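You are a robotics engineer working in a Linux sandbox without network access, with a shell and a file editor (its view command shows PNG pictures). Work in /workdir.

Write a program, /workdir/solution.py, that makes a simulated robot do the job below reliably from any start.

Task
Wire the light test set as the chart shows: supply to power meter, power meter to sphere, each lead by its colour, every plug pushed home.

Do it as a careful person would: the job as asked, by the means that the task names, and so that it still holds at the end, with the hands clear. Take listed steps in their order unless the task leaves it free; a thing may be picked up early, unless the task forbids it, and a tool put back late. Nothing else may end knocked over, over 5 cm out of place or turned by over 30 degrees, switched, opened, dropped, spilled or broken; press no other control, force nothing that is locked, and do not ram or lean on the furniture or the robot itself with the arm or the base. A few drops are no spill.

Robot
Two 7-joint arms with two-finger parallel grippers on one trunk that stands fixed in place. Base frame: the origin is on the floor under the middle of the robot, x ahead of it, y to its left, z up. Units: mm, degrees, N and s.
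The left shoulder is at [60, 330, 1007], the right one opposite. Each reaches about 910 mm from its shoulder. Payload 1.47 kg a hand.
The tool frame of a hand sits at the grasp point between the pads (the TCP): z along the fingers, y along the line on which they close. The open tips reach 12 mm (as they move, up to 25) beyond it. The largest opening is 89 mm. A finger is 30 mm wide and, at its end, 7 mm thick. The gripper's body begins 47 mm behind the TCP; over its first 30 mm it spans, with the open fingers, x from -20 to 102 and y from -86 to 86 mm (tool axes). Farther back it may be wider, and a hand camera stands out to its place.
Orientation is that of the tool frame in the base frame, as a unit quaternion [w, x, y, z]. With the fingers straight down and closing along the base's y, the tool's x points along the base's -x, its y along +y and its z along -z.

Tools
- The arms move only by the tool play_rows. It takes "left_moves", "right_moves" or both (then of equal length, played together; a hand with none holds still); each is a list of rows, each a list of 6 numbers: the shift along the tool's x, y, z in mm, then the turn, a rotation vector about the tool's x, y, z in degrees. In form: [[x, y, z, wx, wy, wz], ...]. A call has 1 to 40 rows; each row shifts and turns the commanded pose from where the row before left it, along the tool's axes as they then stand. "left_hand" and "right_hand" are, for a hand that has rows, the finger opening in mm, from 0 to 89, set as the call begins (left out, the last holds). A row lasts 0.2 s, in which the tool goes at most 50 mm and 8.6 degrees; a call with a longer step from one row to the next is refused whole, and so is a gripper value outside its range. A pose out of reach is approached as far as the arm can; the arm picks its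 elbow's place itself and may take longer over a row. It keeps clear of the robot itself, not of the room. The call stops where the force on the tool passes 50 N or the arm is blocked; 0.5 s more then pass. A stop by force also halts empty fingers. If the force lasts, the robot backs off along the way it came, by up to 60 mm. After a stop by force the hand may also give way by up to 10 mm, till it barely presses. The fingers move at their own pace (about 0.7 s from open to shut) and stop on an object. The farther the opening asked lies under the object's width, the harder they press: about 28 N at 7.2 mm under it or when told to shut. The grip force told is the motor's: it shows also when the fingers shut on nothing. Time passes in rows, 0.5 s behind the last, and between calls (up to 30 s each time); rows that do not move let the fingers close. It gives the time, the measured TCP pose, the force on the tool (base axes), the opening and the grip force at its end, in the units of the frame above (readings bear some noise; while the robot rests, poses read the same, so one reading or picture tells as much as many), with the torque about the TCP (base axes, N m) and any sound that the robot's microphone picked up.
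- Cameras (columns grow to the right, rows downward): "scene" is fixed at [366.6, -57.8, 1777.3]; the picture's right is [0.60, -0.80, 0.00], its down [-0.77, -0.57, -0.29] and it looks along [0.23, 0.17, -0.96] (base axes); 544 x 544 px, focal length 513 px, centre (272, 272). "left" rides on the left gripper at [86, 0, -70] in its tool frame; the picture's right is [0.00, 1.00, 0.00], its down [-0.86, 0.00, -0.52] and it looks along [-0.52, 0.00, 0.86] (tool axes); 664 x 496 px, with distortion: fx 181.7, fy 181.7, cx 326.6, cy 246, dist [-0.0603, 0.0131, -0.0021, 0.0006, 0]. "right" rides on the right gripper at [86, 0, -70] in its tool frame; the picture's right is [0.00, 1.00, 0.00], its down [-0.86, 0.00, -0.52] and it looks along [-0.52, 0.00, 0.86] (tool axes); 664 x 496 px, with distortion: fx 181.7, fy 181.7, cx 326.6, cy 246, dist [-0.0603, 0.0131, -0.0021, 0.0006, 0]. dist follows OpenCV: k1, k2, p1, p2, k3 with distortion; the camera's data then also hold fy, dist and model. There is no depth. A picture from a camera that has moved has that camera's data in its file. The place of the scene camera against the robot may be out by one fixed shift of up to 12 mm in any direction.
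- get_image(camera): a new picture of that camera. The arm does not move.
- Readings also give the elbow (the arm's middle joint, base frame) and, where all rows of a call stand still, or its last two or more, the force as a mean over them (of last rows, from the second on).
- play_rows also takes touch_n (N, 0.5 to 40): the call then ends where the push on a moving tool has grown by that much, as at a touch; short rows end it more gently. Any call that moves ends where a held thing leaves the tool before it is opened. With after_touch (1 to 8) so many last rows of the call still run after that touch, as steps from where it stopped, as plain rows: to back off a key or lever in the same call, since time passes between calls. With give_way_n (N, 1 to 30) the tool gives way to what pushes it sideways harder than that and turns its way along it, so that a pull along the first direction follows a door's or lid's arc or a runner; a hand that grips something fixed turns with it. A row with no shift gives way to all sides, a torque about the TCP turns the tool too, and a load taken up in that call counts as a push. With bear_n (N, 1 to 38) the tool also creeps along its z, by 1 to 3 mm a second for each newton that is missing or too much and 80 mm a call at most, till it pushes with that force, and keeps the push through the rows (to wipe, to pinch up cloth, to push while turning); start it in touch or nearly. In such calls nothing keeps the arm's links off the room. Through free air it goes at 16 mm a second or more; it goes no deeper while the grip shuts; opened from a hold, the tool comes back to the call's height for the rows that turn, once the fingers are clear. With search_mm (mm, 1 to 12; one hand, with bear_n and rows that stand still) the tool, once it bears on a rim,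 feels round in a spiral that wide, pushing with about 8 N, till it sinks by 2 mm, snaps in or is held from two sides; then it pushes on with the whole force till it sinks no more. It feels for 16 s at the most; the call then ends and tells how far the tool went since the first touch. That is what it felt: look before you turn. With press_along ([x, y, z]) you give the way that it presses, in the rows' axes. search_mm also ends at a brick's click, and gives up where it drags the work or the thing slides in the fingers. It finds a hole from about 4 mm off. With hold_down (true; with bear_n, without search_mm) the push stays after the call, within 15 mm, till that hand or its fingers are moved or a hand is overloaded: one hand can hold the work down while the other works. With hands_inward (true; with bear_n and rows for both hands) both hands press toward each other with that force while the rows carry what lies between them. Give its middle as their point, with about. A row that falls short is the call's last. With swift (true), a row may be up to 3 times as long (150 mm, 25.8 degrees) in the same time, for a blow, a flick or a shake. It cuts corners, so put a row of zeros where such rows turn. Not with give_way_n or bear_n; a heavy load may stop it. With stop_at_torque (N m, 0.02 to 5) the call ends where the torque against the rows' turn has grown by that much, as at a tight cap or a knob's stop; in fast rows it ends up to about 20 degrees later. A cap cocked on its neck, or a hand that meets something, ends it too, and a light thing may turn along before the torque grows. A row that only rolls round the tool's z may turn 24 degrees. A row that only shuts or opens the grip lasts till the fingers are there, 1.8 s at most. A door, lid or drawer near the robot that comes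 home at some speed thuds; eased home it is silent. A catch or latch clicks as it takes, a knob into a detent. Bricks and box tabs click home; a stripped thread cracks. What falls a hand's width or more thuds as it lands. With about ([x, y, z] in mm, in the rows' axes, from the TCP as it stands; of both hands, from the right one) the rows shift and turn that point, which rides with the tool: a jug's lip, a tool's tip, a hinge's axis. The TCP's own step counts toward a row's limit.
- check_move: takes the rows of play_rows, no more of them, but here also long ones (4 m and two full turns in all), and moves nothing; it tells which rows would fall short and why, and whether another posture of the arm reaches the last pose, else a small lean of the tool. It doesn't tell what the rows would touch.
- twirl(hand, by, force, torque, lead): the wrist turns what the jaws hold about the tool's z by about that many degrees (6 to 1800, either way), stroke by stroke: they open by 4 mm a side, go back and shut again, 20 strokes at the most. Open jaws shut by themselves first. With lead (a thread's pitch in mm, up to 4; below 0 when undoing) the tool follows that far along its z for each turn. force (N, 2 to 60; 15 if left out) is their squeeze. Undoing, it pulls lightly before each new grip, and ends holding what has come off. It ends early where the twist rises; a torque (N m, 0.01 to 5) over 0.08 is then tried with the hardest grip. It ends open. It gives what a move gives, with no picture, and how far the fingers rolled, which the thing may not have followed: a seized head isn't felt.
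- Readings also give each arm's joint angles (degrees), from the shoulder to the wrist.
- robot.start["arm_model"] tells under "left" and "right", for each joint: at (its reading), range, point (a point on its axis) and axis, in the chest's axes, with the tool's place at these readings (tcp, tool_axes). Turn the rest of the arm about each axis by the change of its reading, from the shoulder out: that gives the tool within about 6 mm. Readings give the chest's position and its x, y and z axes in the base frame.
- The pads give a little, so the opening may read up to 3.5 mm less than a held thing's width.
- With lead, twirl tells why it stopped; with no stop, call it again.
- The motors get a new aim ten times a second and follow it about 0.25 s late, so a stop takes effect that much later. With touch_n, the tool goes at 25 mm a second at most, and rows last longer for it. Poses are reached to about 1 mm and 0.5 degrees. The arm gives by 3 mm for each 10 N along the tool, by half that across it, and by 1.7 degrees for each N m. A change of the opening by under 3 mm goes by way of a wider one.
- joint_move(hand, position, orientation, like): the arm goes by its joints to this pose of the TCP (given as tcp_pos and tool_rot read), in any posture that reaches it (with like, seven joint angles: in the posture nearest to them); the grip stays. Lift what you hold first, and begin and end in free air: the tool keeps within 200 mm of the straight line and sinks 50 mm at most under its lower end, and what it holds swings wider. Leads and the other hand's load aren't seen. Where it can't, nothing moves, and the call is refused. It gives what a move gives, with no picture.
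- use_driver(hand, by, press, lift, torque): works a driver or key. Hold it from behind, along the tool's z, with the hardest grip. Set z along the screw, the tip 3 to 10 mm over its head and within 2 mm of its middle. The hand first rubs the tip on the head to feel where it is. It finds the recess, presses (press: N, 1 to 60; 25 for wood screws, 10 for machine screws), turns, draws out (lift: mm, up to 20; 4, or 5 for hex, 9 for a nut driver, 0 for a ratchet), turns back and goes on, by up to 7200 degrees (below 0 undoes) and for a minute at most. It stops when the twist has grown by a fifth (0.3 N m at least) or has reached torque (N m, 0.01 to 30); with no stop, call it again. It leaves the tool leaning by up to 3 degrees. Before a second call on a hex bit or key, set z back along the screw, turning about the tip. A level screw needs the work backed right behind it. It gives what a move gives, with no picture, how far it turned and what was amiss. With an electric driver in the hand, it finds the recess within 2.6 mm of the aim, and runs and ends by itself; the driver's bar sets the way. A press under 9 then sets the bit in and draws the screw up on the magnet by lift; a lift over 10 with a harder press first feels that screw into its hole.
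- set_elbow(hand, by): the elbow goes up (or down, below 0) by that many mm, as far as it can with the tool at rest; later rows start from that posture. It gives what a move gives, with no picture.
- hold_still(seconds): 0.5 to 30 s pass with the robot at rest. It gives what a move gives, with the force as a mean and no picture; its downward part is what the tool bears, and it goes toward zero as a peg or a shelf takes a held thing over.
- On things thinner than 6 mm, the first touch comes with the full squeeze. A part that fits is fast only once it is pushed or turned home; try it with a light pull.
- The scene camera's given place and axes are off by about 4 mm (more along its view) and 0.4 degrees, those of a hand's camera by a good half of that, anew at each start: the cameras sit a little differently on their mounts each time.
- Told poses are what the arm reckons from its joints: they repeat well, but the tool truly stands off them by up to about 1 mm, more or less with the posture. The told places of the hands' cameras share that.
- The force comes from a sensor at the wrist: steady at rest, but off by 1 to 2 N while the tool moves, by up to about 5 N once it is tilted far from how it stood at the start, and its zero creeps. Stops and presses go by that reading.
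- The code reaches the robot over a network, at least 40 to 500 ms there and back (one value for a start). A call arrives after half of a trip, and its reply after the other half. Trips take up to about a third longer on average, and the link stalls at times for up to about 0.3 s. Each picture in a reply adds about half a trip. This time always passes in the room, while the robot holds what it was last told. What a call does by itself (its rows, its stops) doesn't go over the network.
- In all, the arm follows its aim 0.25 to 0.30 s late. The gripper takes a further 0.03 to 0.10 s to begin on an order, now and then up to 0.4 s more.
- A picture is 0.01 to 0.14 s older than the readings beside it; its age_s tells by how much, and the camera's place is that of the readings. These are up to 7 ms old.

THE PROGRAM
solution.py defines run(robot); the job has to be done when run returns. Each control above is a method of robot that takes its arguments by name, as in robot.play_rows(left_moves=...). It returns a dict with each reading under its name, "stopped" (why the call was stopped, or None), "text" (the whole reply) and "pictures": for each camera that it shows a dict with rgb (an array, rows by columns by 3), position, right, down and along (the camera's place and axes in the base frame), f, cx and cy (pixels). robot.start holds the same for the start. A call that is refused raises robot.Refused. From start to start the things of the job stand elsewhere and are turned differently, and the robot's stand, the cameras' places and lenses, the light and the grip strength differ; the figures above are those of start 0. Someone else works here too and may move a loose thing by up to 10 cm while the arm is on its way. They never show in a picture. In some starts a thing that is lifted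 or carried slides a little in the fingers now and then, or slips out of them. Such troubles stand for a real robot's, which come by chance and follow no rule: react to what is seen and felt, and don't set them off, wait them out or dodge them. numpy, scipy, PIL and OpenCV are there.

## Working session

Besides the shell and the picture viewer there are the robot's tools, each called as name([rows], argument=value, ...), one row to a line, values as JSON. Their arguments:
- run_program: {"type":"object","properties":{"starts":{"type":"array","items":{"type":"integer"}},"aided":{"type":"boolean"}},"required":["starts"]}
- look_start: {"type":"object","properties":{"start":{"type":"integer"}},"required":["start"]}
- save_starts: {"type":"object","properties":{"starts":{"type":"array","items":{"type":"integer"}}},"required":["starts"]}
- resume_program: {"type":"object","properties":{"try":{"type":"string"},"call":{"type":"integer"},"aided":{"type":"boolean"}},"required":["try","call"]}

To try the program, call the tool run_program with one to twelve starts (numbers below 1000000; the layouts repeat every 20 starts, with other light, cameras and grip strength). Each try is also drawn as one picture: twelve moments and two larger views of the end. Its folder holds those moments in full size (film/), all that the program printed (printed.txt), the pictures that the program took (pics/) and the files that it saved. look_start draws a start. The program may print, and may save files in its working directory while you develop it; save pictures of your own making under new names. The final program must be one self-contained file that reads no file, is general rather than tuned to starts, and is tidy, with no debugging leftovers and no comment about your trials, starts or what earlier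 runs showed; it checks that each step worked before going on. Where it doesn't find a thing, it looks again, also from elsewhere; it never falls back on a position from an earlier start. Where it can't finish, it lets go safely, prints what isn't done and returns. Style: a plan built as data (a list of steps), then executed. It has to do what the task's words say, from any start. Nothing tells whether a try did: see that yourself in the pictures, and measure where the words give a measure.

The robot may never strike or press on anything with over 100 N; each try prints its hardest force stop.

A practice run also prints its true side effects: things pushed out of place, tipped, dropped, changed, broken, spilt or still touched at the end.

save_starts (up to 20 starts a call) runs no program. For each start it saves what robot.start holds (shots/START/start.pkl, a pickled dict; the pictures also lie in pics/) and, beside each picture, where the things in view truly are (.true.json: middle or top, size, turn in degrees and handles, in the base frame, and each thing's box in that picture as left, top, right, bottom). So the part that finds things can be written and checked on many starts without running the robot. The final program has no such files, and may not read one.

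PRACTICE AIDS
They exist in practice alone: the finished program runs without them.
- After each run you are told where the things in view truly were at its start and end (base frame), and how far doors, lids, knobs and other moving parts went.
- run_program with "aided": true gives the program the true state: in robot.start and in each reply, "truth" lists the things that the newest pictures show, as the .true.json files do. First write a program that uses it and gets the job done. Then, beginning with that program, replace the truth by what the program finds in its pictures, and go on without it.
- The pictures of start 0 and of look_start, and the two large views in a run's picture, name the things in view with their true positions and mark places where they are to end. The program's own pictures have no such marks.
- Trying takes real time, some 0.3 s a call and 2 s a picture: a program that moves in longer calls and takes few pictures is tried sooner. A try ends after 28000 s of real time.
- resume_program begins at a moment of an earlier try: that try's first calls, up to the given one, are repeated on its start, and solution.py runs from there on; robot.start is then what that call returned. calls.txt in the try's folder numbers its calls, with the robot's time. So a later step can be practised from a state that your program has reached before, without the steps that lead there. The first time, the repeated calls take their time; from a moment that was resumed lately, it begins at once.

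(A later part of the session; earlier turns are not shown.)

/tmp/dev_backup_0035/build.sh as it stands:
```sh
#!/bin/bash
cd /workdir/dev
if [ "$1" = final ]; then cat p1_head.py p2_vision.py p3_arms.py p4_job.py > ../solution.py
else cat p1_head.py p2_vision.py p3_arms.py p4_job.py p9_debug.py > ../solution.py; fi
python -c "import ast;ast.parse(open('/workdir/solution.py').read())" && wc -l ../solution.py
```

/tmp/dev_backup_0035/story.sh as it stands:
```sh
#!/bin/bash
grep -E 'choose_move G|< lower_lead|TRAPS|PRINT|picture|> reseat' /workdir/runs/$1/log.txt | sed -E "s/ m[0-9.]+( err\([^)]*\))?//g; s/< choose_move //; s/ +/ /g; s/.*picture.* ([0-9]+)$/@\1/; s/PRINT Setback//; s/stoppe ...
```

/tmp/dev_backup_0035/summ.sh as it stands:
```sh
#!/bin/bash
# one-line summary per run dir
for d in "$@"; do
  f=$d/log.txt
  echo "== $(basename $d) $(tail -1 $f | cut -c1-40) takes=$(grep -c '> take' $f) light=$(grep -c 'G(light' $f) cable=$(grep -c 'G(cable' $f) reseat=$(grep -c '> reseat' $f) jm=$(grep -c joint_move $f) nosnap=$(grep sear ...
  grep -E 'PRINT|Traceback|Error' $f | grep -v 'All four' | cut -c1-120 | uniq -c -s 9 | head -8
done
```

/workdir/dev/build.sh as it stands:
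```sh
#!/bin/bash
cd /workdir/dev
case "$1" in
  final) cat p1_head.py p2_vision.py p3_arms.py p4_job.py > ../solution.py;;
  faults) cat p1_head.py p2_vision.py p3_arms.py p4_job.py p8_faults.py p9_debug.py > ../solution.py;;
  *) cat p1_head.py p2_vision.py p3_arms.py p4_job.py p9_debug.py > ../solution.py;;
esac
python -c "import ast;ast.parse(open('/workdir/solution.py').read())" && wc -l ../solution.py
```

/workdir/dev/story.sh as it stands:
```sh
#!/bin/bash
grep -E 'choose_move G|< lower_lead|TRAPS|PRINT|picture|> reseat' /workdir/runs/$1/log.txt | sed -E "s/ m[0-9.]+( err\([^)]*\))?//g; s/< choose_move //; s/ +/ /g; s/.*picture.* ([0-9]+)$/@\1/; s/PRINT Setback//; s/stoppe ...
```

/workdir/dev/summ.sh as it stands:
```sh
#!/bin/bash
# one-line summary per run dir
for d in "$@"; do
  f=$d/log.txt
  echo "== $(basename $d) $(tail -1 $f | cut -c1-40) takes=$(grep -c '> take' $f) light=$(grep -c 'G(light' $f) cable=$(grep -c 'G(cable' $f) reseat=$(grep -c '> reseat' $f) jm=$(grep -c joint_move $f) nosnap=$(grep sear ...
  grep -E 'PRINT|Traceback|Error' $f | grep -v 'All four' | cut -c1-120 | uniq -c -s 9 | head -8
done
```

run_program(starts=[999991,500000,120,131,132,133,134,135,136,137,138,139])

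```text
start 999991: the program ran to its end; ended at 462 s after 222 calls; force stops 0; side effects: none; picture: runs/031_start999991/film.png
truly, at the start (base frame, mm): red lead middle [494.0, 279.0, 742.0]; red plug middle [612.0, 318.0, 747.0], turned -96.0 degrees; red plug middle [602.0, 219.0, 747.0], turned -96.0 degrees; black lead middle [534.0, 38.0, 742.0]; black plug middle [606.0, 139.0, 747.0], turned -59.0 degrees; black plug middle [657.0, 53.0, 747.0], turned -59.0 degrees; yellow lead middle [496.0, -89.0, 742.0]; yellow plug middle [615.0, -53.0, 747.0], turned -97.0 degrees; yellow plug middle [603.0, -152.0, 747.0], turned -97.0 degrees; blue lead middle [530.0, -248.0, 742.0]; blue plug middle [652.0, -224.0, 747.0], turned -103.0 degrees; blue plug middle [630.0, -321.0, 747.0], turned -103.0 degrees
truly, at the end (base frame, mm): red lead middle [594.0, 178.0, 760.0]; red plug middle [702.0, 260.0, 780.0], turned -90.0 degrees; red plug middle [702.0, 95.0, 780.0], turned -90.0 degrees; black lead middle [594.0, 117.0, 760.0]; black plug middle [702.0, 200.0, 780.0], turned -90.0 degrees; black plug middle [702.0, 40.0, 780.0], turned -90.0 degrees; yellow lead middle [601.0, -149.0, 760.0]; yellow plug middle [702.0, -40.0, 780.0], turned -90.0 degrees; yellow plug middle [702.0, -260.0, 780.0], turned -90.0 degrees; blue lead middle [591.0, -141.0, 759.0]; blue plug middle [702.0, -95.0, 780.0], turned -90.0 degrees; blue plug middle [702.0, -200.0, 780.0], turned -91.0 degrees
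All four leads are wired as the chart shows.

start 500000: the program ran to its end; ended at 579 s after 295 calls; force stops 0; side effects: none; picture: runs/031_start500000/film.png
truly, at the start (base frame, mm): red lead middle [397.0, 124.0, 739.0]; red plug middle [491.0, 204.0, 747.0], turned -73.0 degrees; red plug middle [519.0, 109.0, 747.0], turned -73.0 degrees; black lead middle [509.0, 59.0, 745.0]; black plug middle [600.0, 137.0, 747.0], turned -71.0 degrees; black plug middle [632.0, 42.0, 747.0], turned -71.0 degrees; yellow lead middle [502.0, -46.0, 742.0]; yellow plug middle [620.0, -8.0, 747.0], turned -96.0 degrees; yellow plug middle [610.0, -107.0, 747.0], turned -96.0 degrees; blue lead middle [445.0, -261.0, 742.0]; blue plug middle [554.0, -201.0, 747.0], turned -85.0 degrees; blue plug middle [563.0, -301.0, 747.0], turned -85.0 degrees
truly, at the end (base frame, mm): red lead middle [594.0, 173.0, 760.0]; red plug middle [702.0, 260.0, 780.0], turned -90.0 degrees; red plug middle [702.0, 95.0, 780.0], turned -90.0 degrees; black lead middle [595.0, 124.0, 762.0]; black plug middle [702.0, 200.0, 780.0], turned -90.0 degrees; black plug middle [702.0, 40.0, 780.0], turned -90.0 degrees; yellow lead middle [601.0, -149.0, 759.0]; yellow plug middle [702.0, -40.0, 780.0], turned -90.0 degrees; yellow plug middle [702.0, -260.0, 780.0], turned -90.0 degrees; blue lead middle [590.0, -144.0, 759.0]; blue plug middle [702.0, -95.0, 780.0], turned -90.0 degrees; blue plug middle [702.0, -200.0, 780.0], turned -90.0 degrees
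All four leads are wired as the chart shows.

start 120: the program ran to its end; ended at 634 s after 296 calls; force stops 0; side effects: none; picture: runs/031_start120/film.png
truly, at the start (base frame, mm): red lead middle [397.0, 124.0, 739.0]; red plug middle [491.0, 204.0, 747.0], turned -73.0 degrees; red plug middle [519.0, 109.0, 747.0], turned -73.0 degrees; black lead middle [509.0, 59.0, 745.0]; black plug middle [600.0, 137.0, 747.0], turned -71.0 degrees; black plug middle [632.0, 42.0, 747.0], turned -71.0 degrees; yellow lead middle [502.0, -46.0, 742.0]; yellow plug middle [620.0, -8.0, 747.0], turned -96.0 degrees; yellow plug middle [610.0, -107.0, 747.0], turned -96.0 degrees; blue lead middle [445.0, -261.0, 742.0]; blue plug middle [554.0, -201.0, 747.0], turned -85.0 degrees; blue plug middle [563.0, -301.0, 747.0], turned -85.0 degrees
truly, at the end (base frame, mm): red lead middle [594.0, 180.0, 760.0]; red plug middle [702.0, 260.0, 780.0], turned -90.0 degrees; red plug middle [702.0, 95.0, 780.0], turned -90.0 degrees; black lead middle [595.0, 123.0, 761.0]; black plug middle [702.0, 200.0, 780.0], turned -90.0 degrees; black plug middle [702.0, 40.0, 780.0], turned -90.0 degrees; yellow lead middle [601.0, -149.0, 760.0]; yellow plug middle [702.0, -40.0, 780.0], turned -90.0 degrees; yellow plug middle [702.0, -260.0, 780.0], turned -90.0 degrees; blue lead middle [590.0, -144.0, 759.0]; blue plug middle [702.0, -95.0, 780.0], turned -90.0 degrees; blue plug middle [702.0, -200.0, 780.0], turned -90.0 degrees
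All four leads are wired as the chart shows.

start 131: the program ran to its end; ended at 476 s after 221 calls; force stops 0; side effects: none; picture: runs/031_start131/film.png
truly, at the start (base frame, mm): red lead middle [494.0, 279.0, 742.0]; red plug middle [612.0, 318.0, 747.0], turned -96.0 degrees; red plug middle [602.0, 219.0, 747.0], turned -96.0 degrees; black lead middle [534.0, 38.0, 742.0]; black plug middle [606.0, 139.0, 747.0], turned -59.0 degrees; black plug middle [657.0, 53.0, 747.0], turned -59.0 degrees; yellow lead middle [496.0, -89.0, 742.0]; yellow plug middle [615.0, -53.0, 747.0], turned -97.0 degrees; yellow plug middle [603.0, -152.0, 747.0], turned -97.0 degrees; blue lead middle [530.0, -248.0, 742.0]; blue plug middle [652.0, -224.0, 747.0], turned -103.0 degrees; blue plug middle [630.0, -321.0, 747.0], turned -103.0 degrees
truly, at the end (base frame, mm): red lead middle [594.0, 178.0, 760.0]; red plug middle [702.0, 260.0, 780.0], turned -90.0 degrees; red plug middle [702.0, 95.0, 780.0], turned -90.0 degrees; black lead middle [594.0, 117.0, 760.0]; black plug middle [702.0, 200.0, 780.0], turned -90.0 degrees; black plug middle [702.0, 40.0, 780.0], turned -90.0 degrees; yellow lead middle [601.0, -149.0, 760.0]; yellow plug middle [702.0, -40.0, 780.0], turned -90.0 degrees; yellow plug middle [702.0, -260.0, 780.0], turned -90.0 degrees; blue lead middle [591.0, -141.0, 759.0]; blue plug middle [702.0, -95.0, 780.0], turned -90.0 degrees; blue plug middle [702.0, -200.0, 780.0], turned -90.0 degrees
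All four leads are wired as the chart shows.

start 132: the program ran to its end; ended at 576 s after 250 calls; force stops 0; side effects: none; picture: runs/031_start132/film.png
truly, at the start (base frame, mm): red lead middle [318.0, 297.0, 742.0]; red plug middle [419.0, 369.0, 747.0], turned -79.0 degrees; red plug middle [439.0, 271.0, 747.0], turned -79.0 degrees; black lead middle [374.0, 84.0, 742.0]; black plug middle [467.0, 166.0, 747.0], turned -72.0 degrees; black plug middle [497.0, 71.0, 747.0], turned -75.0 degrees; yellow lead middle [361.0, 8.0, 744.0]; yellow plug middle [484.0, 9.0, 747.0], turned -115.0 degrees; yellow plug middle [445.0, -84.0, 747.0], turned -115.0 degrees; blue lead middle [299.0, -171.0, 742.0]; blue plug middle [422.0, -152.0, 747.0], turned -105.0 degrees; blue plug middle [396.0, -249.0, 747.0], turned -105.0 degrees
truly, at the end (base frame, mm): red lead middle [444.0, 226.0, 761.0]; red plug middle [552.0, 310.0, 780.0], turned -90.0 degrees; red plug middle [552.0, 145.0, 780.0], turned -90.0 degrees; black lead middle [444.0, 168.0, 760.0]; black plug middle [552.0, 250.0, 780.0], turned -90.0 degrees; black plug middle [552.0, 90.0, 780.0], turned -90.0 degrees; yellow lead middle [452.0, -99.0, 759.0]; yellow plug middle [552.0, 10.0, 780.0], turned -90.0 degrees; yellow plug middle [552.0, -210.0, 780.0], turned -90.0 degrees; blue lead middle [441.0, -105.0, 760.0]; blue plug middle [552.0, -45.0, 780.0], turned -90.0 degrees; blue plug middle [552.0, -150.0, 780.0], turned -90.0 degrees
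All four leads are wired as the chart shows.

start 133: the program ran to its end; ended at 524 s after 244 calls; force stops 0; side effects: none; picture: runs/031_start133/film.png
truly, at the start (base frame, mm): red lead middle [464.0, 206.0, 742.0]; red plug middle [586.0, 233.0, 747.0], turned -102.0 degrees; red plug middle [566.0, 135.0, 747.0], turned -102.0 degrees; black lead middle [479.0, 11.0, 742.0]; black plug middle [596.0, 55.0, 747.0], turned -93.0 degrees; black plug middle [590.0, -45.0, 747.0], turned -93.0 degrees; yellow lead middle [442.0, -27.0, 743.0]; yellow plug middle [561.0, 6.0, 747.0], turned -98.0 degrees; yellow plug middle [548.0, -93.0, 747.0], turned -98.0 degrees; blue lead middle [488.0, -311.0, 742.0]; blue plug middle [595.0, -248.0, 747.0], turned -83.0 degrees; blue plug middle [607.0, -347.0, 747.0], turned -83.0 degrees
truly, at the end (base frame, mm): red lead middle [544.0, 126.0, 760.0]; red plug middle [652.0, 210.0, 780.0], turned -90.0 degrees; red plug middle [652.0, 45.0, 780.0], turned -90.0 degrees; black lead middle [544.0, 63.0, 760.0]; black plug middle [652.0, 150.0, 780.0], turned -90.0 degrees; black plug middle [652.0, -10.0, 780.0], turned -90.0 degrees; yellow lead middle [550.0, -199.0, 763.0]; yellow plug middle [652.0, -90.0, 780.0], turned -90.0 degrees; yellow plug middle [652.0, -310.0, 780.0], turned -91.0 degrees; blue lead middle [544.0, -210.0, 761.0]; blue plug middle [652.0, -145.0, 780.0], turned -90.0 degrees; blue plug middle [652.0, -250.0, 780.0], turned -90.0 degrees
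All four leads are wired as the chart shows.

start 134: the program ran to its end; ended at 589 s after 264 calls; force stops 0; side effects: none; picture: runs/031_start134/film.png
truly, at the start (base frame, mm): red lead middle [473.0, 96.0, 742.0]; red plug middle [561.0, 184.0, 747.0], turned -69.0 degrees; red plug middle [597.0, 90.0, 747.0], turned -69.0 degrees; black lead middle [423.0, -39.0, 742.0]; black plug middle [535.0, 14.0, 747.0], turned -88.0 degrees; black plug middle [538.0, -86.0, 747.0], turned -88.0 degrees; yellow lead middle [473.0, -250.0, 744.0]; yellow plug middle [543.0, -148.0, 747.0], turned -58.0 degrees; yellow plug middle [597.0, -233.0, 747.0], turned -58.0 degrees; blue lead middle [477.0, -330.0, 742.0]; blue plug middle [599.0, -353.0, 747.0], turned -125.0 degrees; blue plug middle [542.0, -436.0, 747.0], turned -125.0 degrees
truly, at the end (base frame, mm): red lead middle [544.0, 79.0, 759.0]; red plug middle [652.0, 160.0, 780.0], turned -90.0 degrees; red plug middle [652.0, -5.0, 780.0], turned -90.0 degrees; black lead middle [543.0, 22.0, 760.0]; black plug middle [652.0, 100.0, 780.0], turned -90.0 degrees; black plug middle [652.0, -60.0, 780.0], turned -91.0 degrees; yellow lead middle [552.0, -249.0, 759.0]; yellow plug middle [652.0, -140.0, 780.0], turned -90.0 degrees; yellow plug middle [652.0, -360.0, 780.0], turned -90.0 degrees; blue lead middle [541.0, -252.0, 760.0]; blue plug middle [652.0, -195.0, 780.0], turned -90.0 degrees; blue plug middle [652.0, -300.0, 780.0], turned -90.0 degrees
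All four leads are wired as the chart shows.

start 135: the program ran to its end; ended at 467 s after 226 calls; force stops 0; side effects: none; picture: runs/031_start135/film.png
truly, at the start (base frame, mm): red lead middle [394.0, 224.0, 742.0]; red plug middle [501.0, 289.0, 747.0], turned -83.0 degrees; red plug middle [513.0, 190.0, 747.0], turned -83.0 degrees; black lead middle [416.0, 85.0, 742.0]; black plug middle [538.0, 63.0, 747.0], turned -124.0 degrees; black plug middle [483.0, -20.0, 747.0], turned -124.0 degrees; yellow lead middle [444.0, -119.0, 742.0]; yellow plug middle [567.0, -96.0, 747.0], turned -104.0 degrees; yellow plug middle [543.0, -193.0, 747.0], turned -104.0 degrees; blue lead middle [405.0, -347.0, 742.0]; blue plug middle [496.0, -262.0, 747.0], turned -71.0 degrees; blue plug middle [529.0, -356.0, 747.0], turned -71.0 degrees
truly, at the end (base frame, mm): red lead middle [494.0, 126.0, 761.0]; red plug middle [602.0, 210.0, 780.0], turned -90.0 degrees; red plug middle [602.0, 45.0, 780.0], turned -90.0 degrees; black lead middle [493.0, 68.0, 760.0]; black plug middle [602.0, 150.0, 780.0], turned -90.0 degrees; black plug middle [602.0, -10.0, 780.0], turned -90.0 degrees; yellow lead middle [501.0, -200.0, 762.0]; yellow plug middle [602.0, -90.0, 780.0], turned -90.0 degrees; yellow plug middle [602.0, -310.0, 780.0], turned -90.0 degrees; blue lead middle [490.0, -199.0, 759.0]; blue plug middle [602.0, -145.0, 780.0], turned -90.0 degrees; blue plug middle [602.0, -250.0, 780.0], turned -89.0 degrees
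All four leads are wired as the chart shows.

start 136: the program ran to its end; ended at 558 s after 270 calls; force stops 0; side effects: none; picture: runs/031_start136/film.png
truly, at the start (base frame, mm): red lead middle [488.0, 290.0, 742.0]; red plug middle [603.0, 334.0, 747.0], turned -92.0 degrees; red plug middle [599.0, 262.0, 747.0], turned -76.0 degrees; black lead middle [536.0, 180.0, 742.0]; black plug middle [661.0, 182.0, 747.0], turned -113.0 degrees; black plug middle [621.0, 91.0, 747.0], turned -113.0 degrees; yellow lead middle [480.0, 45.0, 742.0]; yellow plug middle [603.0, 28.0, 747.0], turned -122.0 degrees; yellow plug middle [550.0, -57.0, 747.0], turned -122.0 degrees; blue lead middle [490.0, -248.0, 742.0]; blue plug middle [587.0, -171.0, 747.0], turned -75.0 degrees; blue plug middle [613.0, -268.0, 747.0], turned -75.0 degrees
truly, at the end (base frame, mm): red lead middle [594.0, 228.0, 760.0]; red plug middle [702.0, 310.0, 780.0], turned -90.0 degrees; red plug middle [702.0, 145.0, 780.0], turned -90.0 degrees; black lead middle [594.0, 167.0, 760.0]; black plug middle [702.0, 250.0, 780.0], turned -90.0 degrees; black plug middle [702.0, 90.0, 780.0], turned -90.0 degrees; yellow lead middle [601.0, -100.0, 763.0]; yellow plug middle [702.0, 10.0, 780.0], turned -90.0 degrees; yellow plug middle [702.0, -210.0, 780.0], turned -90.0 degrees; blue lead middle [593.0, -115.0, 758.0]; blue plug middle [702.0, -45.0, 780.0], turned -90.0 degrees; blue plug middle [702.0, -150.0, 780.0], turned -89.0 degrees
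All four leads are wired as the chart shows.

start 137: the program ran to its end; ended at 485 s after 246 calls; force stops 0; side effects: none; picture: runs/031_start137/film.png
truly, at the start (base frame, mm): red lead middle [369.0, 192.0, 742.0]; red plug middle [487.0, 227.0, 747.0], turned -98.0 degrees; red plug middle [476.0, 127.0, 747.0], turned -98.0 degrees; black lead middle [471.0, 109.0, 742.0]; black plug middle [595.0, 97.0, 747.0], turned -119.0 degrees; black plug middle [546.0, 10.0, 747.0], turned -119.0 degrees; yellow lead middle [434.0, -143.0, 743.0]; yellow plug middle [554.0, -111.0, 747.0], turned -99.0 degrees; yellow plug middle [538.0, -210.0, 747.0], turned -98.0 degrees; blue lead middle [421.0, -240.0, 743.0]; blue plug middle [543.0, -255.0, 747.0], turned -124.0 degrees; blue plug middle [493.0, -344.0, 747.0], turned -121.0 degrees
truly, at the end (base frame, mm): red lead middle [544.0, 128.0, 761.0]; red plug middle [652.0, 210.0, 780.0], turned -90.0 degrees; red plug middle [652.0, 45.0, 780.0], turned -90.0 degrees; black lead middle [544.0, 74.0, 759.0]; black plug middle [652.0, 150.0, 780.0], turned -90.0 degrees; black plug middle [652.0, -10.0, 780.0], turned -90.0 degrees; yellow lead middle [550.0, -199.0, 763.0]; yellow plug middle [652.0, -90.0, 780.0], turned -90.0 degrees; yellow plug middle [651.0, -310.0, 780.0], turned -90.0 degrees; blue lead middle [545.0, -209.0, 762.0]; blue plug middle [652.0, -145.0, 780.0], turned -90.0 degrees; blue plug middle [652.0, -250.0, 780.0], turned -90.0 degrees
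All four leads are wired as the chart shows.

start 138: the program ran to its end; ended at 609 s after 286 calls; force stops 0; side effects: none; picture: runs/031_start138/film.png
truly, at the start (base frame, mm): red lead middle [506.0, 162.0, 742.0]; red plug middle [620.0, 213.0, 747.0], turned -90.0 degrees; red plug middle [620.0, 113.0, 747.0], turned -90.0 degrees; black lead middle [447.0, 62.0, 744.0]; black plug middle [572.0, 57.0, 747.0], turned -116.0 degrees; black plug middle [525.0, -35.0, 747.0], turned -117.0 degrees; yellow lead middle [483.0, -47.0, 742.0]; yellow plug middle [605.0, -56.0, 747.0], turned -119.0 degrees; yellow plug middle [560.0, -145.0, 747.0], turned -119.0 degrees; blue lead middle [398.0, -273.0, 742.0]; blue plug middle [522.0, -272.0, 747.0], turned -114.0 degrees; blue plug middle [482.0, -364.0, 747.0], turned -114.0 degrees
truly, at the end (base frame, mm): red lead middle [544.0, 79.0, 760.0]; red plug middle [652.0, 160.0, 780.0], turned -90.0 degrees; red plug middle [652.0, -5.0, 780.0], turned -90.0 degrees; black lead middle [543.0, 18.0, 761.0]; black plug middle [652.0, 100.0, 780.0], turned -90.0 degrees; black plug middle [652.0, -60.0, 780.0], turned -90.0 degrees; yellow lead middle [552.0, -250.0, 759.0]; yellow plug middle [652.0, -140.0, 780.0], turned -90.0 degrees; yellow plug middle [652.0, -360.0, 780.0], turned -90.0 degrees; blue lead middle [540.0, -243.0, 760.0]; blue plug middle [652.0, -195.0, 780.0], turned -90.0 degrees; blue plug middle [652.0, -300.0, 780.0], turned -90.0 degrees
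All four leads are wired as the chart shows.

start 139: the program ran to its end; ended at 528 s after 243 calls; force stops 0; side effects: none; picture: runs/031_start139/film.png
truly, at the start (base frame, mm): red lead middle [321.0, 150.0, 742.0]; red plug middle [403.0, 244.0, 747.0], turned -64.0 degrees; red plug middle [445.0, 153.0, 747.0], turned -66.0 degrees; black lead middle [419.0, 145.0, 743.0]; black plug middle [543.0, 165.0, 747.0], turned -103.0 degrees; black plug middle [517.0, 69.0, 747.0], turned -106.0 degrees; yellow lead middle [383.0, -43.0, 742.0]; yellow plug middle [496.0, 7.0, 747.0], turned -90.0 degrees; yellow plug middle [496.0, -93.0, 747.0], turned -90.0 degrees; blue lead middle [392.0, -272.0, 742.0]; blue plug middle [483.0, -187.0, 747.0], turned -71.0 degrees; blue plug middle [515.0, -281.0, 747.0], turned -71.0 degrees
truly, at the end (base frame, mm): red lead middle [494.0, 226.0, 760.0]; red plug middle [602.0, 310.0, 780.0], turned -90.0 degrees; red plug middle [602.0, 145.0, 780.0], turned -90.0 degrees; black lead middle [494.0, 170.0, 760.0]; black plug middle [602.0, 250.0, 780.0], turned -90.0 degrees; black plug middle [602.0, 90.0, 780.0], turned -90.0 degrees; yellow lead middle [501.0, -99.0, 762.0]; yellow plug middle [602.0, 10.0, 780.0], turned -90.0 degrees; yellow plug middle [602.0, -210.0, 780.0], turned -91.0 degrees; blue lead middle [491.0, -102.0, 759.0]; blue plug middle [602.0, -45.0, 780.0], turned -90.0 degrees; blue plug middle [602.0, -150.0, 780.0], turned -90.0 degrees
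All four leads are wired as the chart shows.
```

```bash
cd /workdir/dev; ./summ.sh ../runs/031_*; for d in ../runs/031_*; do grep -m1 "stopped in row" $d/log.txt | cut -c1-130; done; ./story.sh 031_start999991 | tail -6
```

```text
== 031_start120 [ 633.7] real seconds 623 takes=11 light=2 cable=0 reseat=0 jm=3 nosnap=0 falseshows=0
      1 [ 264.8] PRINT Setback: the fingers did not come down on the bench.
== 031_start131 [ 475.6] real seconds 464 takes=8 light=0 cable=0 reseat=0 jm=2 nosnap=0 falseshows=0
== 031_start132 [ 575.3] real seconds 523 takes=9 light=0 cable=1 reseat=0 jm=2 nosnap=0 falseshows=0
== 031_start133 [ 523.9] real seconds 519 takes=9 light=0 cable=1 reseat=0 jm=2 nosnap=0 falseshows=0
== 031_start134 [ 588.7] real seconds 570 takes=10 light=0 cable=2 reseat=0 jm=2 nosnap=0 falseshows=0
== 031_start135 [ 467.0] real seconds 467 takes=8 light=0 cable=0 reseat=0 jm=2 nosnap=0 falseshows=0
== 031_start136 [ 557.7] real seconds 577 takes=10 light=1 cable=1 reseat=0 jm=2 nosnap=0 falseshows=0
== 031_start137 [ 485.0] real seconds 522 takes=9 light=1 cable=0 reseat=0 jm=2 nosnap=0 falseshows=0
== 031_start138 [ 609.1] real seconds 583 takes=10 light=0 cable=2 reseat=0 jm=3 nosnap=0 falseshows=0
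== 031_start139 [ 527.4] real seconds 508 takes=9 light=0 cable=1 reseat=0 jm=2 nosnap=0 falseshows=0
== 031_start500000 [ 579.1] real seconds 585 takes=11 light=2 cable=0 reseat=0 jm=2 nosnap=0 falseshows=0
      1 [ 204.4] PRINT Setback: the fingers did not come down on the bench.
== 031_start999991 [ 461.6] real seconds 460 takes=8 light=0 cable=0 reseat=0 jm=2 nosnap=0 falseshows=0
[  44.8]     #24 play_rows l 25 {'touch_n': 3.0} p [562.9 190.3 767. ] ytr [-0.   9.9 -0.1] F [-0.2  0.2  0.1] w 25.7 J [ -35   38
[  48.5]     #24 play_rows l 25 {'touch_n': 3.0} p [552.8  54.4 767.6] ytr [ 0.2  9.6 -0. ] F [-0.4  0.2  0.6] w 25.7 J [ -16   45
[  53.0]     #25 play_rows l 24 {'touch_n': 3.0} p [405.8 205.9 767.2] ytr [ 0.  10.   0.1] F [ 0.4  0.  -0.1] w 25.5 J [ -71   46
[  49.0]     #25 play_rows l 25 {'touch_n': 3.0} p [497.6 100.  768.2] ytr [0.2 9.9 0.2] F [-0.1  0.5  0.6] w 25.6 J [ -36   48 -1
[  49.5]     #25 play_rows l 25 {'touch_n': 3.0} p [501.  -36.6 767.5] ytr [-0.  10.  -0.1] F [-0.5  0.2  0.2] w 25.6 J [ -9  52 -
[  44.4]     #25 play_rows l 24 {'touch_n': 3.0} p [453.2  56.  767.2] ytr [-0.2  9.9  0. ] F [0.1 0.  0.5] w 25.7 J [-31  47 -94]
[  42.9]     #24 play_rows l 25 {'touch_n': 3.0} p [552.2 168.7 767.5] ytr [-0.2 10.   0.1] F [-0.1  0.2  0.9] w 25.5 J [ -34   38
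[  43.6]     #25 play_rows l 25 {'touch_n': 3.0} p [509.4 -43.9 767.7] ytr [ 0.3 10.2  0.4] F [0.7 0.3 0.5] w 25.6 J [ -8  56 -97]
[  50.1]     #26 play_rows l 24 {'touch_n': 3.0} p [554.  -88.9 767.9] ytr [-0.4 10.  -0.2] F [0.  0.8 1.1] w 26.0 J [   3   61 -1
[  48.7]     #25 play_rows l 25 {'touch_n': 3.0} p [483.3 233.9 768. ] ytr [ 0.1 10.2  0.1] F [0.1 0.2 0.8] w 25.5 J [ -65   49 -1
[  43.6]     #25 play_rows l 24 {'touch_n': 3.0} p [563.  190.2 768. ] ytr [ 0.1 10.2 -0.2] F [-0.2  0.   0.2] w 25.7 J [ -35   38
[  46.9]     #24 play_rows l 25 {'touch_n': 3.0} p [566.4  53.9 767.1] ytr [ 0.  10.4  0.1] F [-0.3 -0.2  0.4] w 25.7 J [ -14   45
[ 200.9] G(firm o26 t10 a-5 c1.2 r0) cost 0 back 0 <black [602.9 139.6 746.8] 29> to [631. 200.9 779.8] 0 @109 @120 @125 @129 @132
[ 261.5] G(firm o26 t10 a-5 c1.2 r0) cost 0 back 0 <yellow [610.1 -51.5 746.8] -7> to [631. -39.1 779.8] 0 @140 @151 @154
[ 307.8] G(firm o26 t10 a-5 c1.2 r0) cost 0 back 0 <yellow [ 598.3 -152.8 746.8] -7> to [ 631. -259.1 779.8] 0 @162 @173 @176
[ 355.3] G(firm o26 t10 a-5 c1.2 r0) cost 0 back 0 <blue [ 648.6 -222.9 746.8] -13> to [631. -94.1 779.8] 0 @184 @194 @197
[ 403.9] G(firm o26 t10 a-5 c1.2 r0) cost 0 back 0 <blue [ 626.6 -321.2 746.8] -34> to [ 631. -199.1 779.8] 0 @205 @215 @220
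[ 461.6] PRINT All four leads are wired as the chart shows. 
```

View /workdir/runs/031_start999991/film.png

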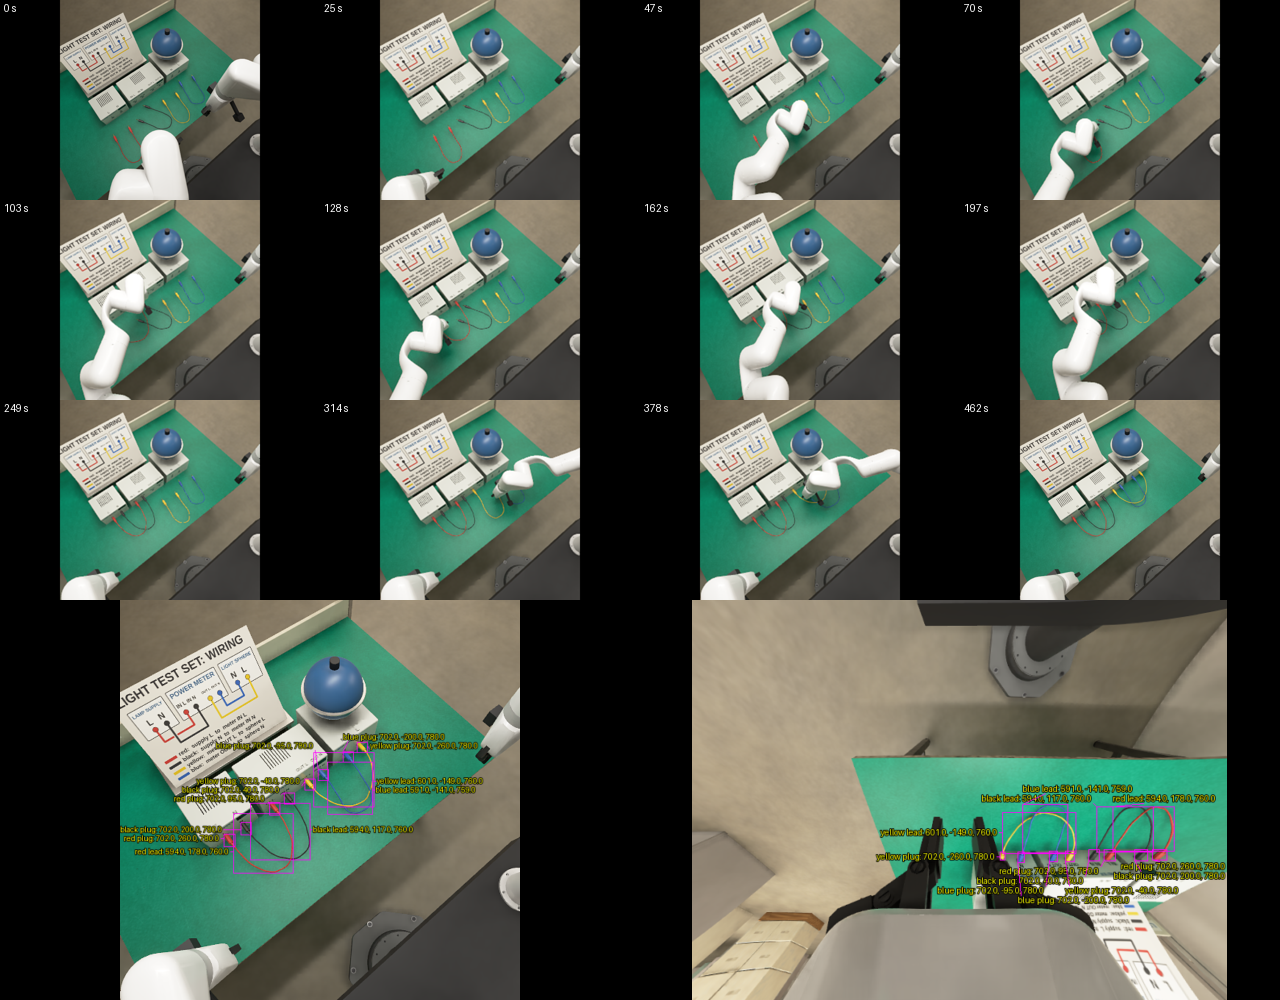

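```bash
cd /workdir/dev; for r in 031_start120 031_start500000; do ./story.sh $r | head -9; grep -B5 "PRINT Setback" ../runs/$r/log.txt | cut -c1-200; grep "touch_n': 3.0" ../runs/$r/log.txt | grep stopped | cut -c1-110 | awk 'NR<9'; done
```

```text
@5 @10 @12 @16 @21 @30 @33 @36 @39 @42
[ 60.3] G(light o20 t4 a-5 c4.8 r0) cost 80 back 0 <red [517.2 109. 746.8] 19> to [585.9 91.9 758.8] 0 @56 @59
[ 111.9] < lower_lead red @62
[ 114.6] G(firm o26 t10 a-5 c1.2 r0) cost 0 back 0 <black [629.9 41.8 746.8] 19> to [632.7 39.9 779.8] 0 @70 @80 @83
[ 157.0] G(firm o26 t10 a-5 c1.2 r0) cost 0 back 0 <black [593.4 137.2 746.7] 19> to [632.7 199.9 779.7] 0 @91 @101 @104
[ 202.2] G(firm o26 t10 a-5 c1.2 r0) cost 0 back 0 <red [488.8 205.6 746.8] 13> to [632.6 259.9 779.8] 0 @112 @122 @125 @128 @131
[ 254.6] G(firm o18 t10 a-5 c1.2 r0) cost 44 back 0 <red [586. 85.7 746.8] -12> to [632.7 94.9 779.8] 0
[ 264.8] : the fingers did not come down on the bench. @141 @144 @147 @150
[ 298.9] G(light o26 t4 a6 c4.8 r180) cost 80 back 0 <red [586.2 83.5 746.8] -28> to [596.4 107.2 758.8] -0 @167 @170 @173 @177
[ 254.6] < choose_move G(firm o18 t10 a-5 c1.2 r0) cost 44 back 0 <red [586.   85.7 746.8] -12 m0.01> to [632.7  94.9 779.8] 0
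[ 254.6] > take meter IN L
[ 258.5]     #133 play_rows l 6 {'left_hand': 18.0} p [577.5  87.9 828.1] ytr [-12.3   9.9  -0.1] F [ 0.4  0.4 -0.1] w 17.7 J [ -28   42 -132] 
[ 261.0]     #134 play_rows l 3 {'touch_n': 7.0} p [577.8  87.8 788. ] ytr [-12.3   9.9  -0.1] F [ 0.1  0.  -0.2] w 17.7 J [ -25   46 -129] 
[ 264.8]     #135 play_rows l 24 {'touch_n': 3.0} p [578.   86.7 769.7] ytr [-12.3   9.9  -0.1] F [0.2 0.1 1. ] w 17.7 J [ -23   48 -128] stopped in row 15 (left hand): the force on the tool changed b
[ 264.8] PRINT Setback: the fingers did not come down on the bench.
[  44.8]     #24 play_rows l 25 {'touch_n': 3.0} p [562.9 190.3 767. ] ytr [-0.   9.9 -0.1] F [-0.2  0.2  0.1]
[ 124.3]     #66 play_rows l 24 {'touch_n': 3.0} p [621.9  38.7 766.9] ytr [18.6  9.9  0.2] F [-0.2  0.5  0.6]
[ 137.9]     #72 play_rows l 21 {'touch_n': 3.0} p [679.4  40.5 801.3] ytr [-0.3 10.  -0.3] F [ 0.6  0.2 -1. ]
[ 166.9]     #87 play_rows l 25 {'touch_n': 3.0} p [584.6 134.4 767.1] ytr [19.  10.2  0.2] F [0.1 0.4 0.5] w 
[ 183.1]     #93 play_rows l 21 {'touch_n': 3.0} p [678.3 200.4 801.1] ytr [-0.1  9.6 -0.2] F [ 0.2 -1.3 -1.8]
[ 211.8]     #108 play_rows l 24 {'touch_n': 3.0} p [480.5 203.6 767.3] ytr [13.1  9.8  0. ] F [0.2 0.3 0.3] w
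[ 231.1]     #114 play_rows l 21 {'touch_n': 3.0} p [679.4 260.  800.8] ytr [ 0.2 10.1 -0.1] F [ 0.9 -0.2 -1.2
[ 264.8]     #135 play_rows l 24 {'touch_n': 3.0} p [578.   86.7 769.7] ytr [-12.3   9.9  -0.1] F [0.2 0.1 1. 
@5 @10 @13 @17 @22 @31 @34 @37 @40 @43
[ 56.8] G(light o20 t4 a-5 c4.8 r0) cost 80 back 0 <red [517.5 107.6 747.8] 18> to [580.7 85.2 759.8] 0 @56 @59
[ 105.3] < lower_lead red @62
[ 107.4] G(firm o26 t10 a-5 c1.2 r0) cost 0 back 0 <black [631. 40.4 747.8] 18> to [629.9 39.8 780.8] 0 @70 @81 @84
[ 147.4] G(firm o26 t10 a-5 c1.2 r0) cost 0 back 0 <black [594.4 135.6 747.8] 19> to [629.7 199.8 780.8] 0 @92 @102 @105 @108 @111
[ 195.1] G(firm o18 t10 a-5 c1.2 r0) cost 8 back 0 <red [580.5 86.1 747.8] 1> to [629.9 94.8 780.8] 0
[ 204.4] : the fingers did not come down on the bench. @121 @124 @127 @130
[ 236.8] G(light o26 t4 a6 c4.8 r0) cost 80 back 0 <red [580.7 86.1 747.8] 1> to [590.2 116.4 759.8] 0 @143 @146 @149 @152
[ 288.0] G(firm o26 t10 a-5 c1.2 r0) cost 0 back 0 <red [589.7 117.3 747.8] 1> to [629.9 94.8 780.8] 0 @160 @170 @173
[ 195.1] < choose_move G(firm o18 t10 a-5 c1.2 r0) cost 8 back 0 <red [580.5  86.1 747.8] 1 m0.02> to [629.9  94.8 780.8] 0
[ 195.1] > take meter IN L
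[ 198.3]     #113 play_rows l 5 {'left_hand': 18.0} p [572.1  86.5 829.1] ytr [ 1.  10.1 -0.1] F [ 0.2 -0.4  0.2] w 17.5 J [ -28   44 -116] 
[ 200.7]     #114 play_rows l 3 {'touch_n': 7.0} p [571.9  86.  789.4] ytr [ 0.4 10.  -0.2] F [ 0.1 -0.2  0.4] w 17.5 J [ -25   47 -114] 
[ 204.4]     #115 play_rows l 25 {'touch_n': 3.0} p [571.5  85.2 771.2] ytr [ 0.6  9.9 -0. ] F [0.5 0.1 1.6] w 17.5 J [ -24   48 -112] stopped in row 16 (left hand): the force on the tool changed by a
[ 204.4] PRINT Setback: the fingers did not come down on the bench.
[  43.6]     #25 play_rows l 24 {'touch_n': 3.0} p [563.  190.2 768. ] ytr [ 0.1 10.2 -0.2] F [-0.2  0.   0.2]
[ 116.8]     #66 play_rows l 25 {'touch_n': 3.0} p [622.9  38.4 768.2] ytr [17.9  9.9 -0.3] F [ 0.  -0.1  0.8]
[ 130.9]     #73 play_rows l 20 {'touch_n': 3.0} p [678.1  37.9 802. ] ytr [ 0.  10.   0.3] F [-0.7  0.4  0.5]
[ 156.2]     #88 play_rows l 24 {'touch_n': 3.0} p [585.8 132.4 768. ] ytr [19.5  9.8 -0.4] F [ 0.2 -0.2  0.7]
[ 172.2]     #94 play_rows l 20 {'touch_n': 3.0} p [680.4 199.  802.1] ytr [ 0.1 10.   0.1] F [0.8 0.  0.3] w 
[ 204.4]     #115 play_rows l 25 {'touch_n': 3.0} p [571.5  85.2 771.2] ytr [ 0.6  9.9 -0. ] F [0.5 0.1 1.6] w
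[ 297.6]     #156 play_rows l 24 {'touch_n': 3.0} p [580.2 117.2 768.3] ytr [ 1.5 10.1 -0.1] F [ 0.2 -0.2  1. 
[ 311.8]     #162 play_rows l 20 {'touch_n': 3.0} p [677.   93.4 801.9] ytr [-0.  10.1 -0.1] F [0.  0.1 0.5] w
```

```bash
cd /workdir/dev; cat p8_faults.py; ./build.sh faults
```

```text
# ======================= fault injection (development only)
_FN = [0]
_FR = [None]
_carry0 = Job.carry
_take0 = Job.take
def _plan(self):
    if _FR[0] is None:
        rng = np.random.default_rng(int(abs(self.panel.first[0] * 1000)) % 100000)
        picks = rng.choice(np.arange(1, 12), 4, replace=False)
        _FR[0] = rng, dict(zip(picks.tolist(), ["drop_route", "drop_far", "drop_end", "slide"]))
    return _FR[0]
def _take_f(self, move):
    rng, plan = _plan(self)
    if move.grasp.kind == "firm":
        _FN[0] += 1
        if plan.get(_FN[0]) == "slide":
            d = float(rng.choice([-6.0, -4.0, 4.0, 6.0]))
            print("Setback FAULT slide", d)
            move = replace(move, thing=replace(move.thing, centre=move.thing.centre + d * move.thing.axis))
    return _take0(self, move)
def _carry_f(self, move):
    rng, plan = _plan(self)
    kind = plan.get(_FN[0]) if move.grasp.kind == "firm" else None
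    if kind in (None, "slide"):
        return _carry0(self, move)
    r = move.route
    if kind == "drop_end":
        route = r + [r[-1].moved(rng.uniform(0, 40) * self.panel.inward)]
    else:
        part = rng.uniform(0, 1)
        mid = Pose(r[2].position + part * (r[3].position - r[2].position), r[2].yaw + part * (r[3].yaw - r[2].yaw), r[2].tilt)
        route = r[:3] + [mid]
        if kind == "drop_far":
            for _ in range(20):
                far = replace(r[2], yaw=r[2].yaw + rng.uniform(-40, 40)).moved(rng.uniform(50, 100) * heading(rng.uniform(0, 360)))
                if self.is_clear(r[:3] + [far]) and self.arm.reaches(r[:3] + [far]):
                    route = r[:3] + [far]
                    break
    print("Setback FAULT", kind, route[-1].position, round(route[-1].yaw))
    self.arm.go(*route, pace=20.0, touch_n=SNAG)
    self.arm.set_fingers(24.0)
    self.arm.set_fingers(0.0)
    self.check_hold()
    raise Setback("FAULT: still held")
Job.take, Job.carry = _take_f, _carry_f
1501 ../solution.py
```

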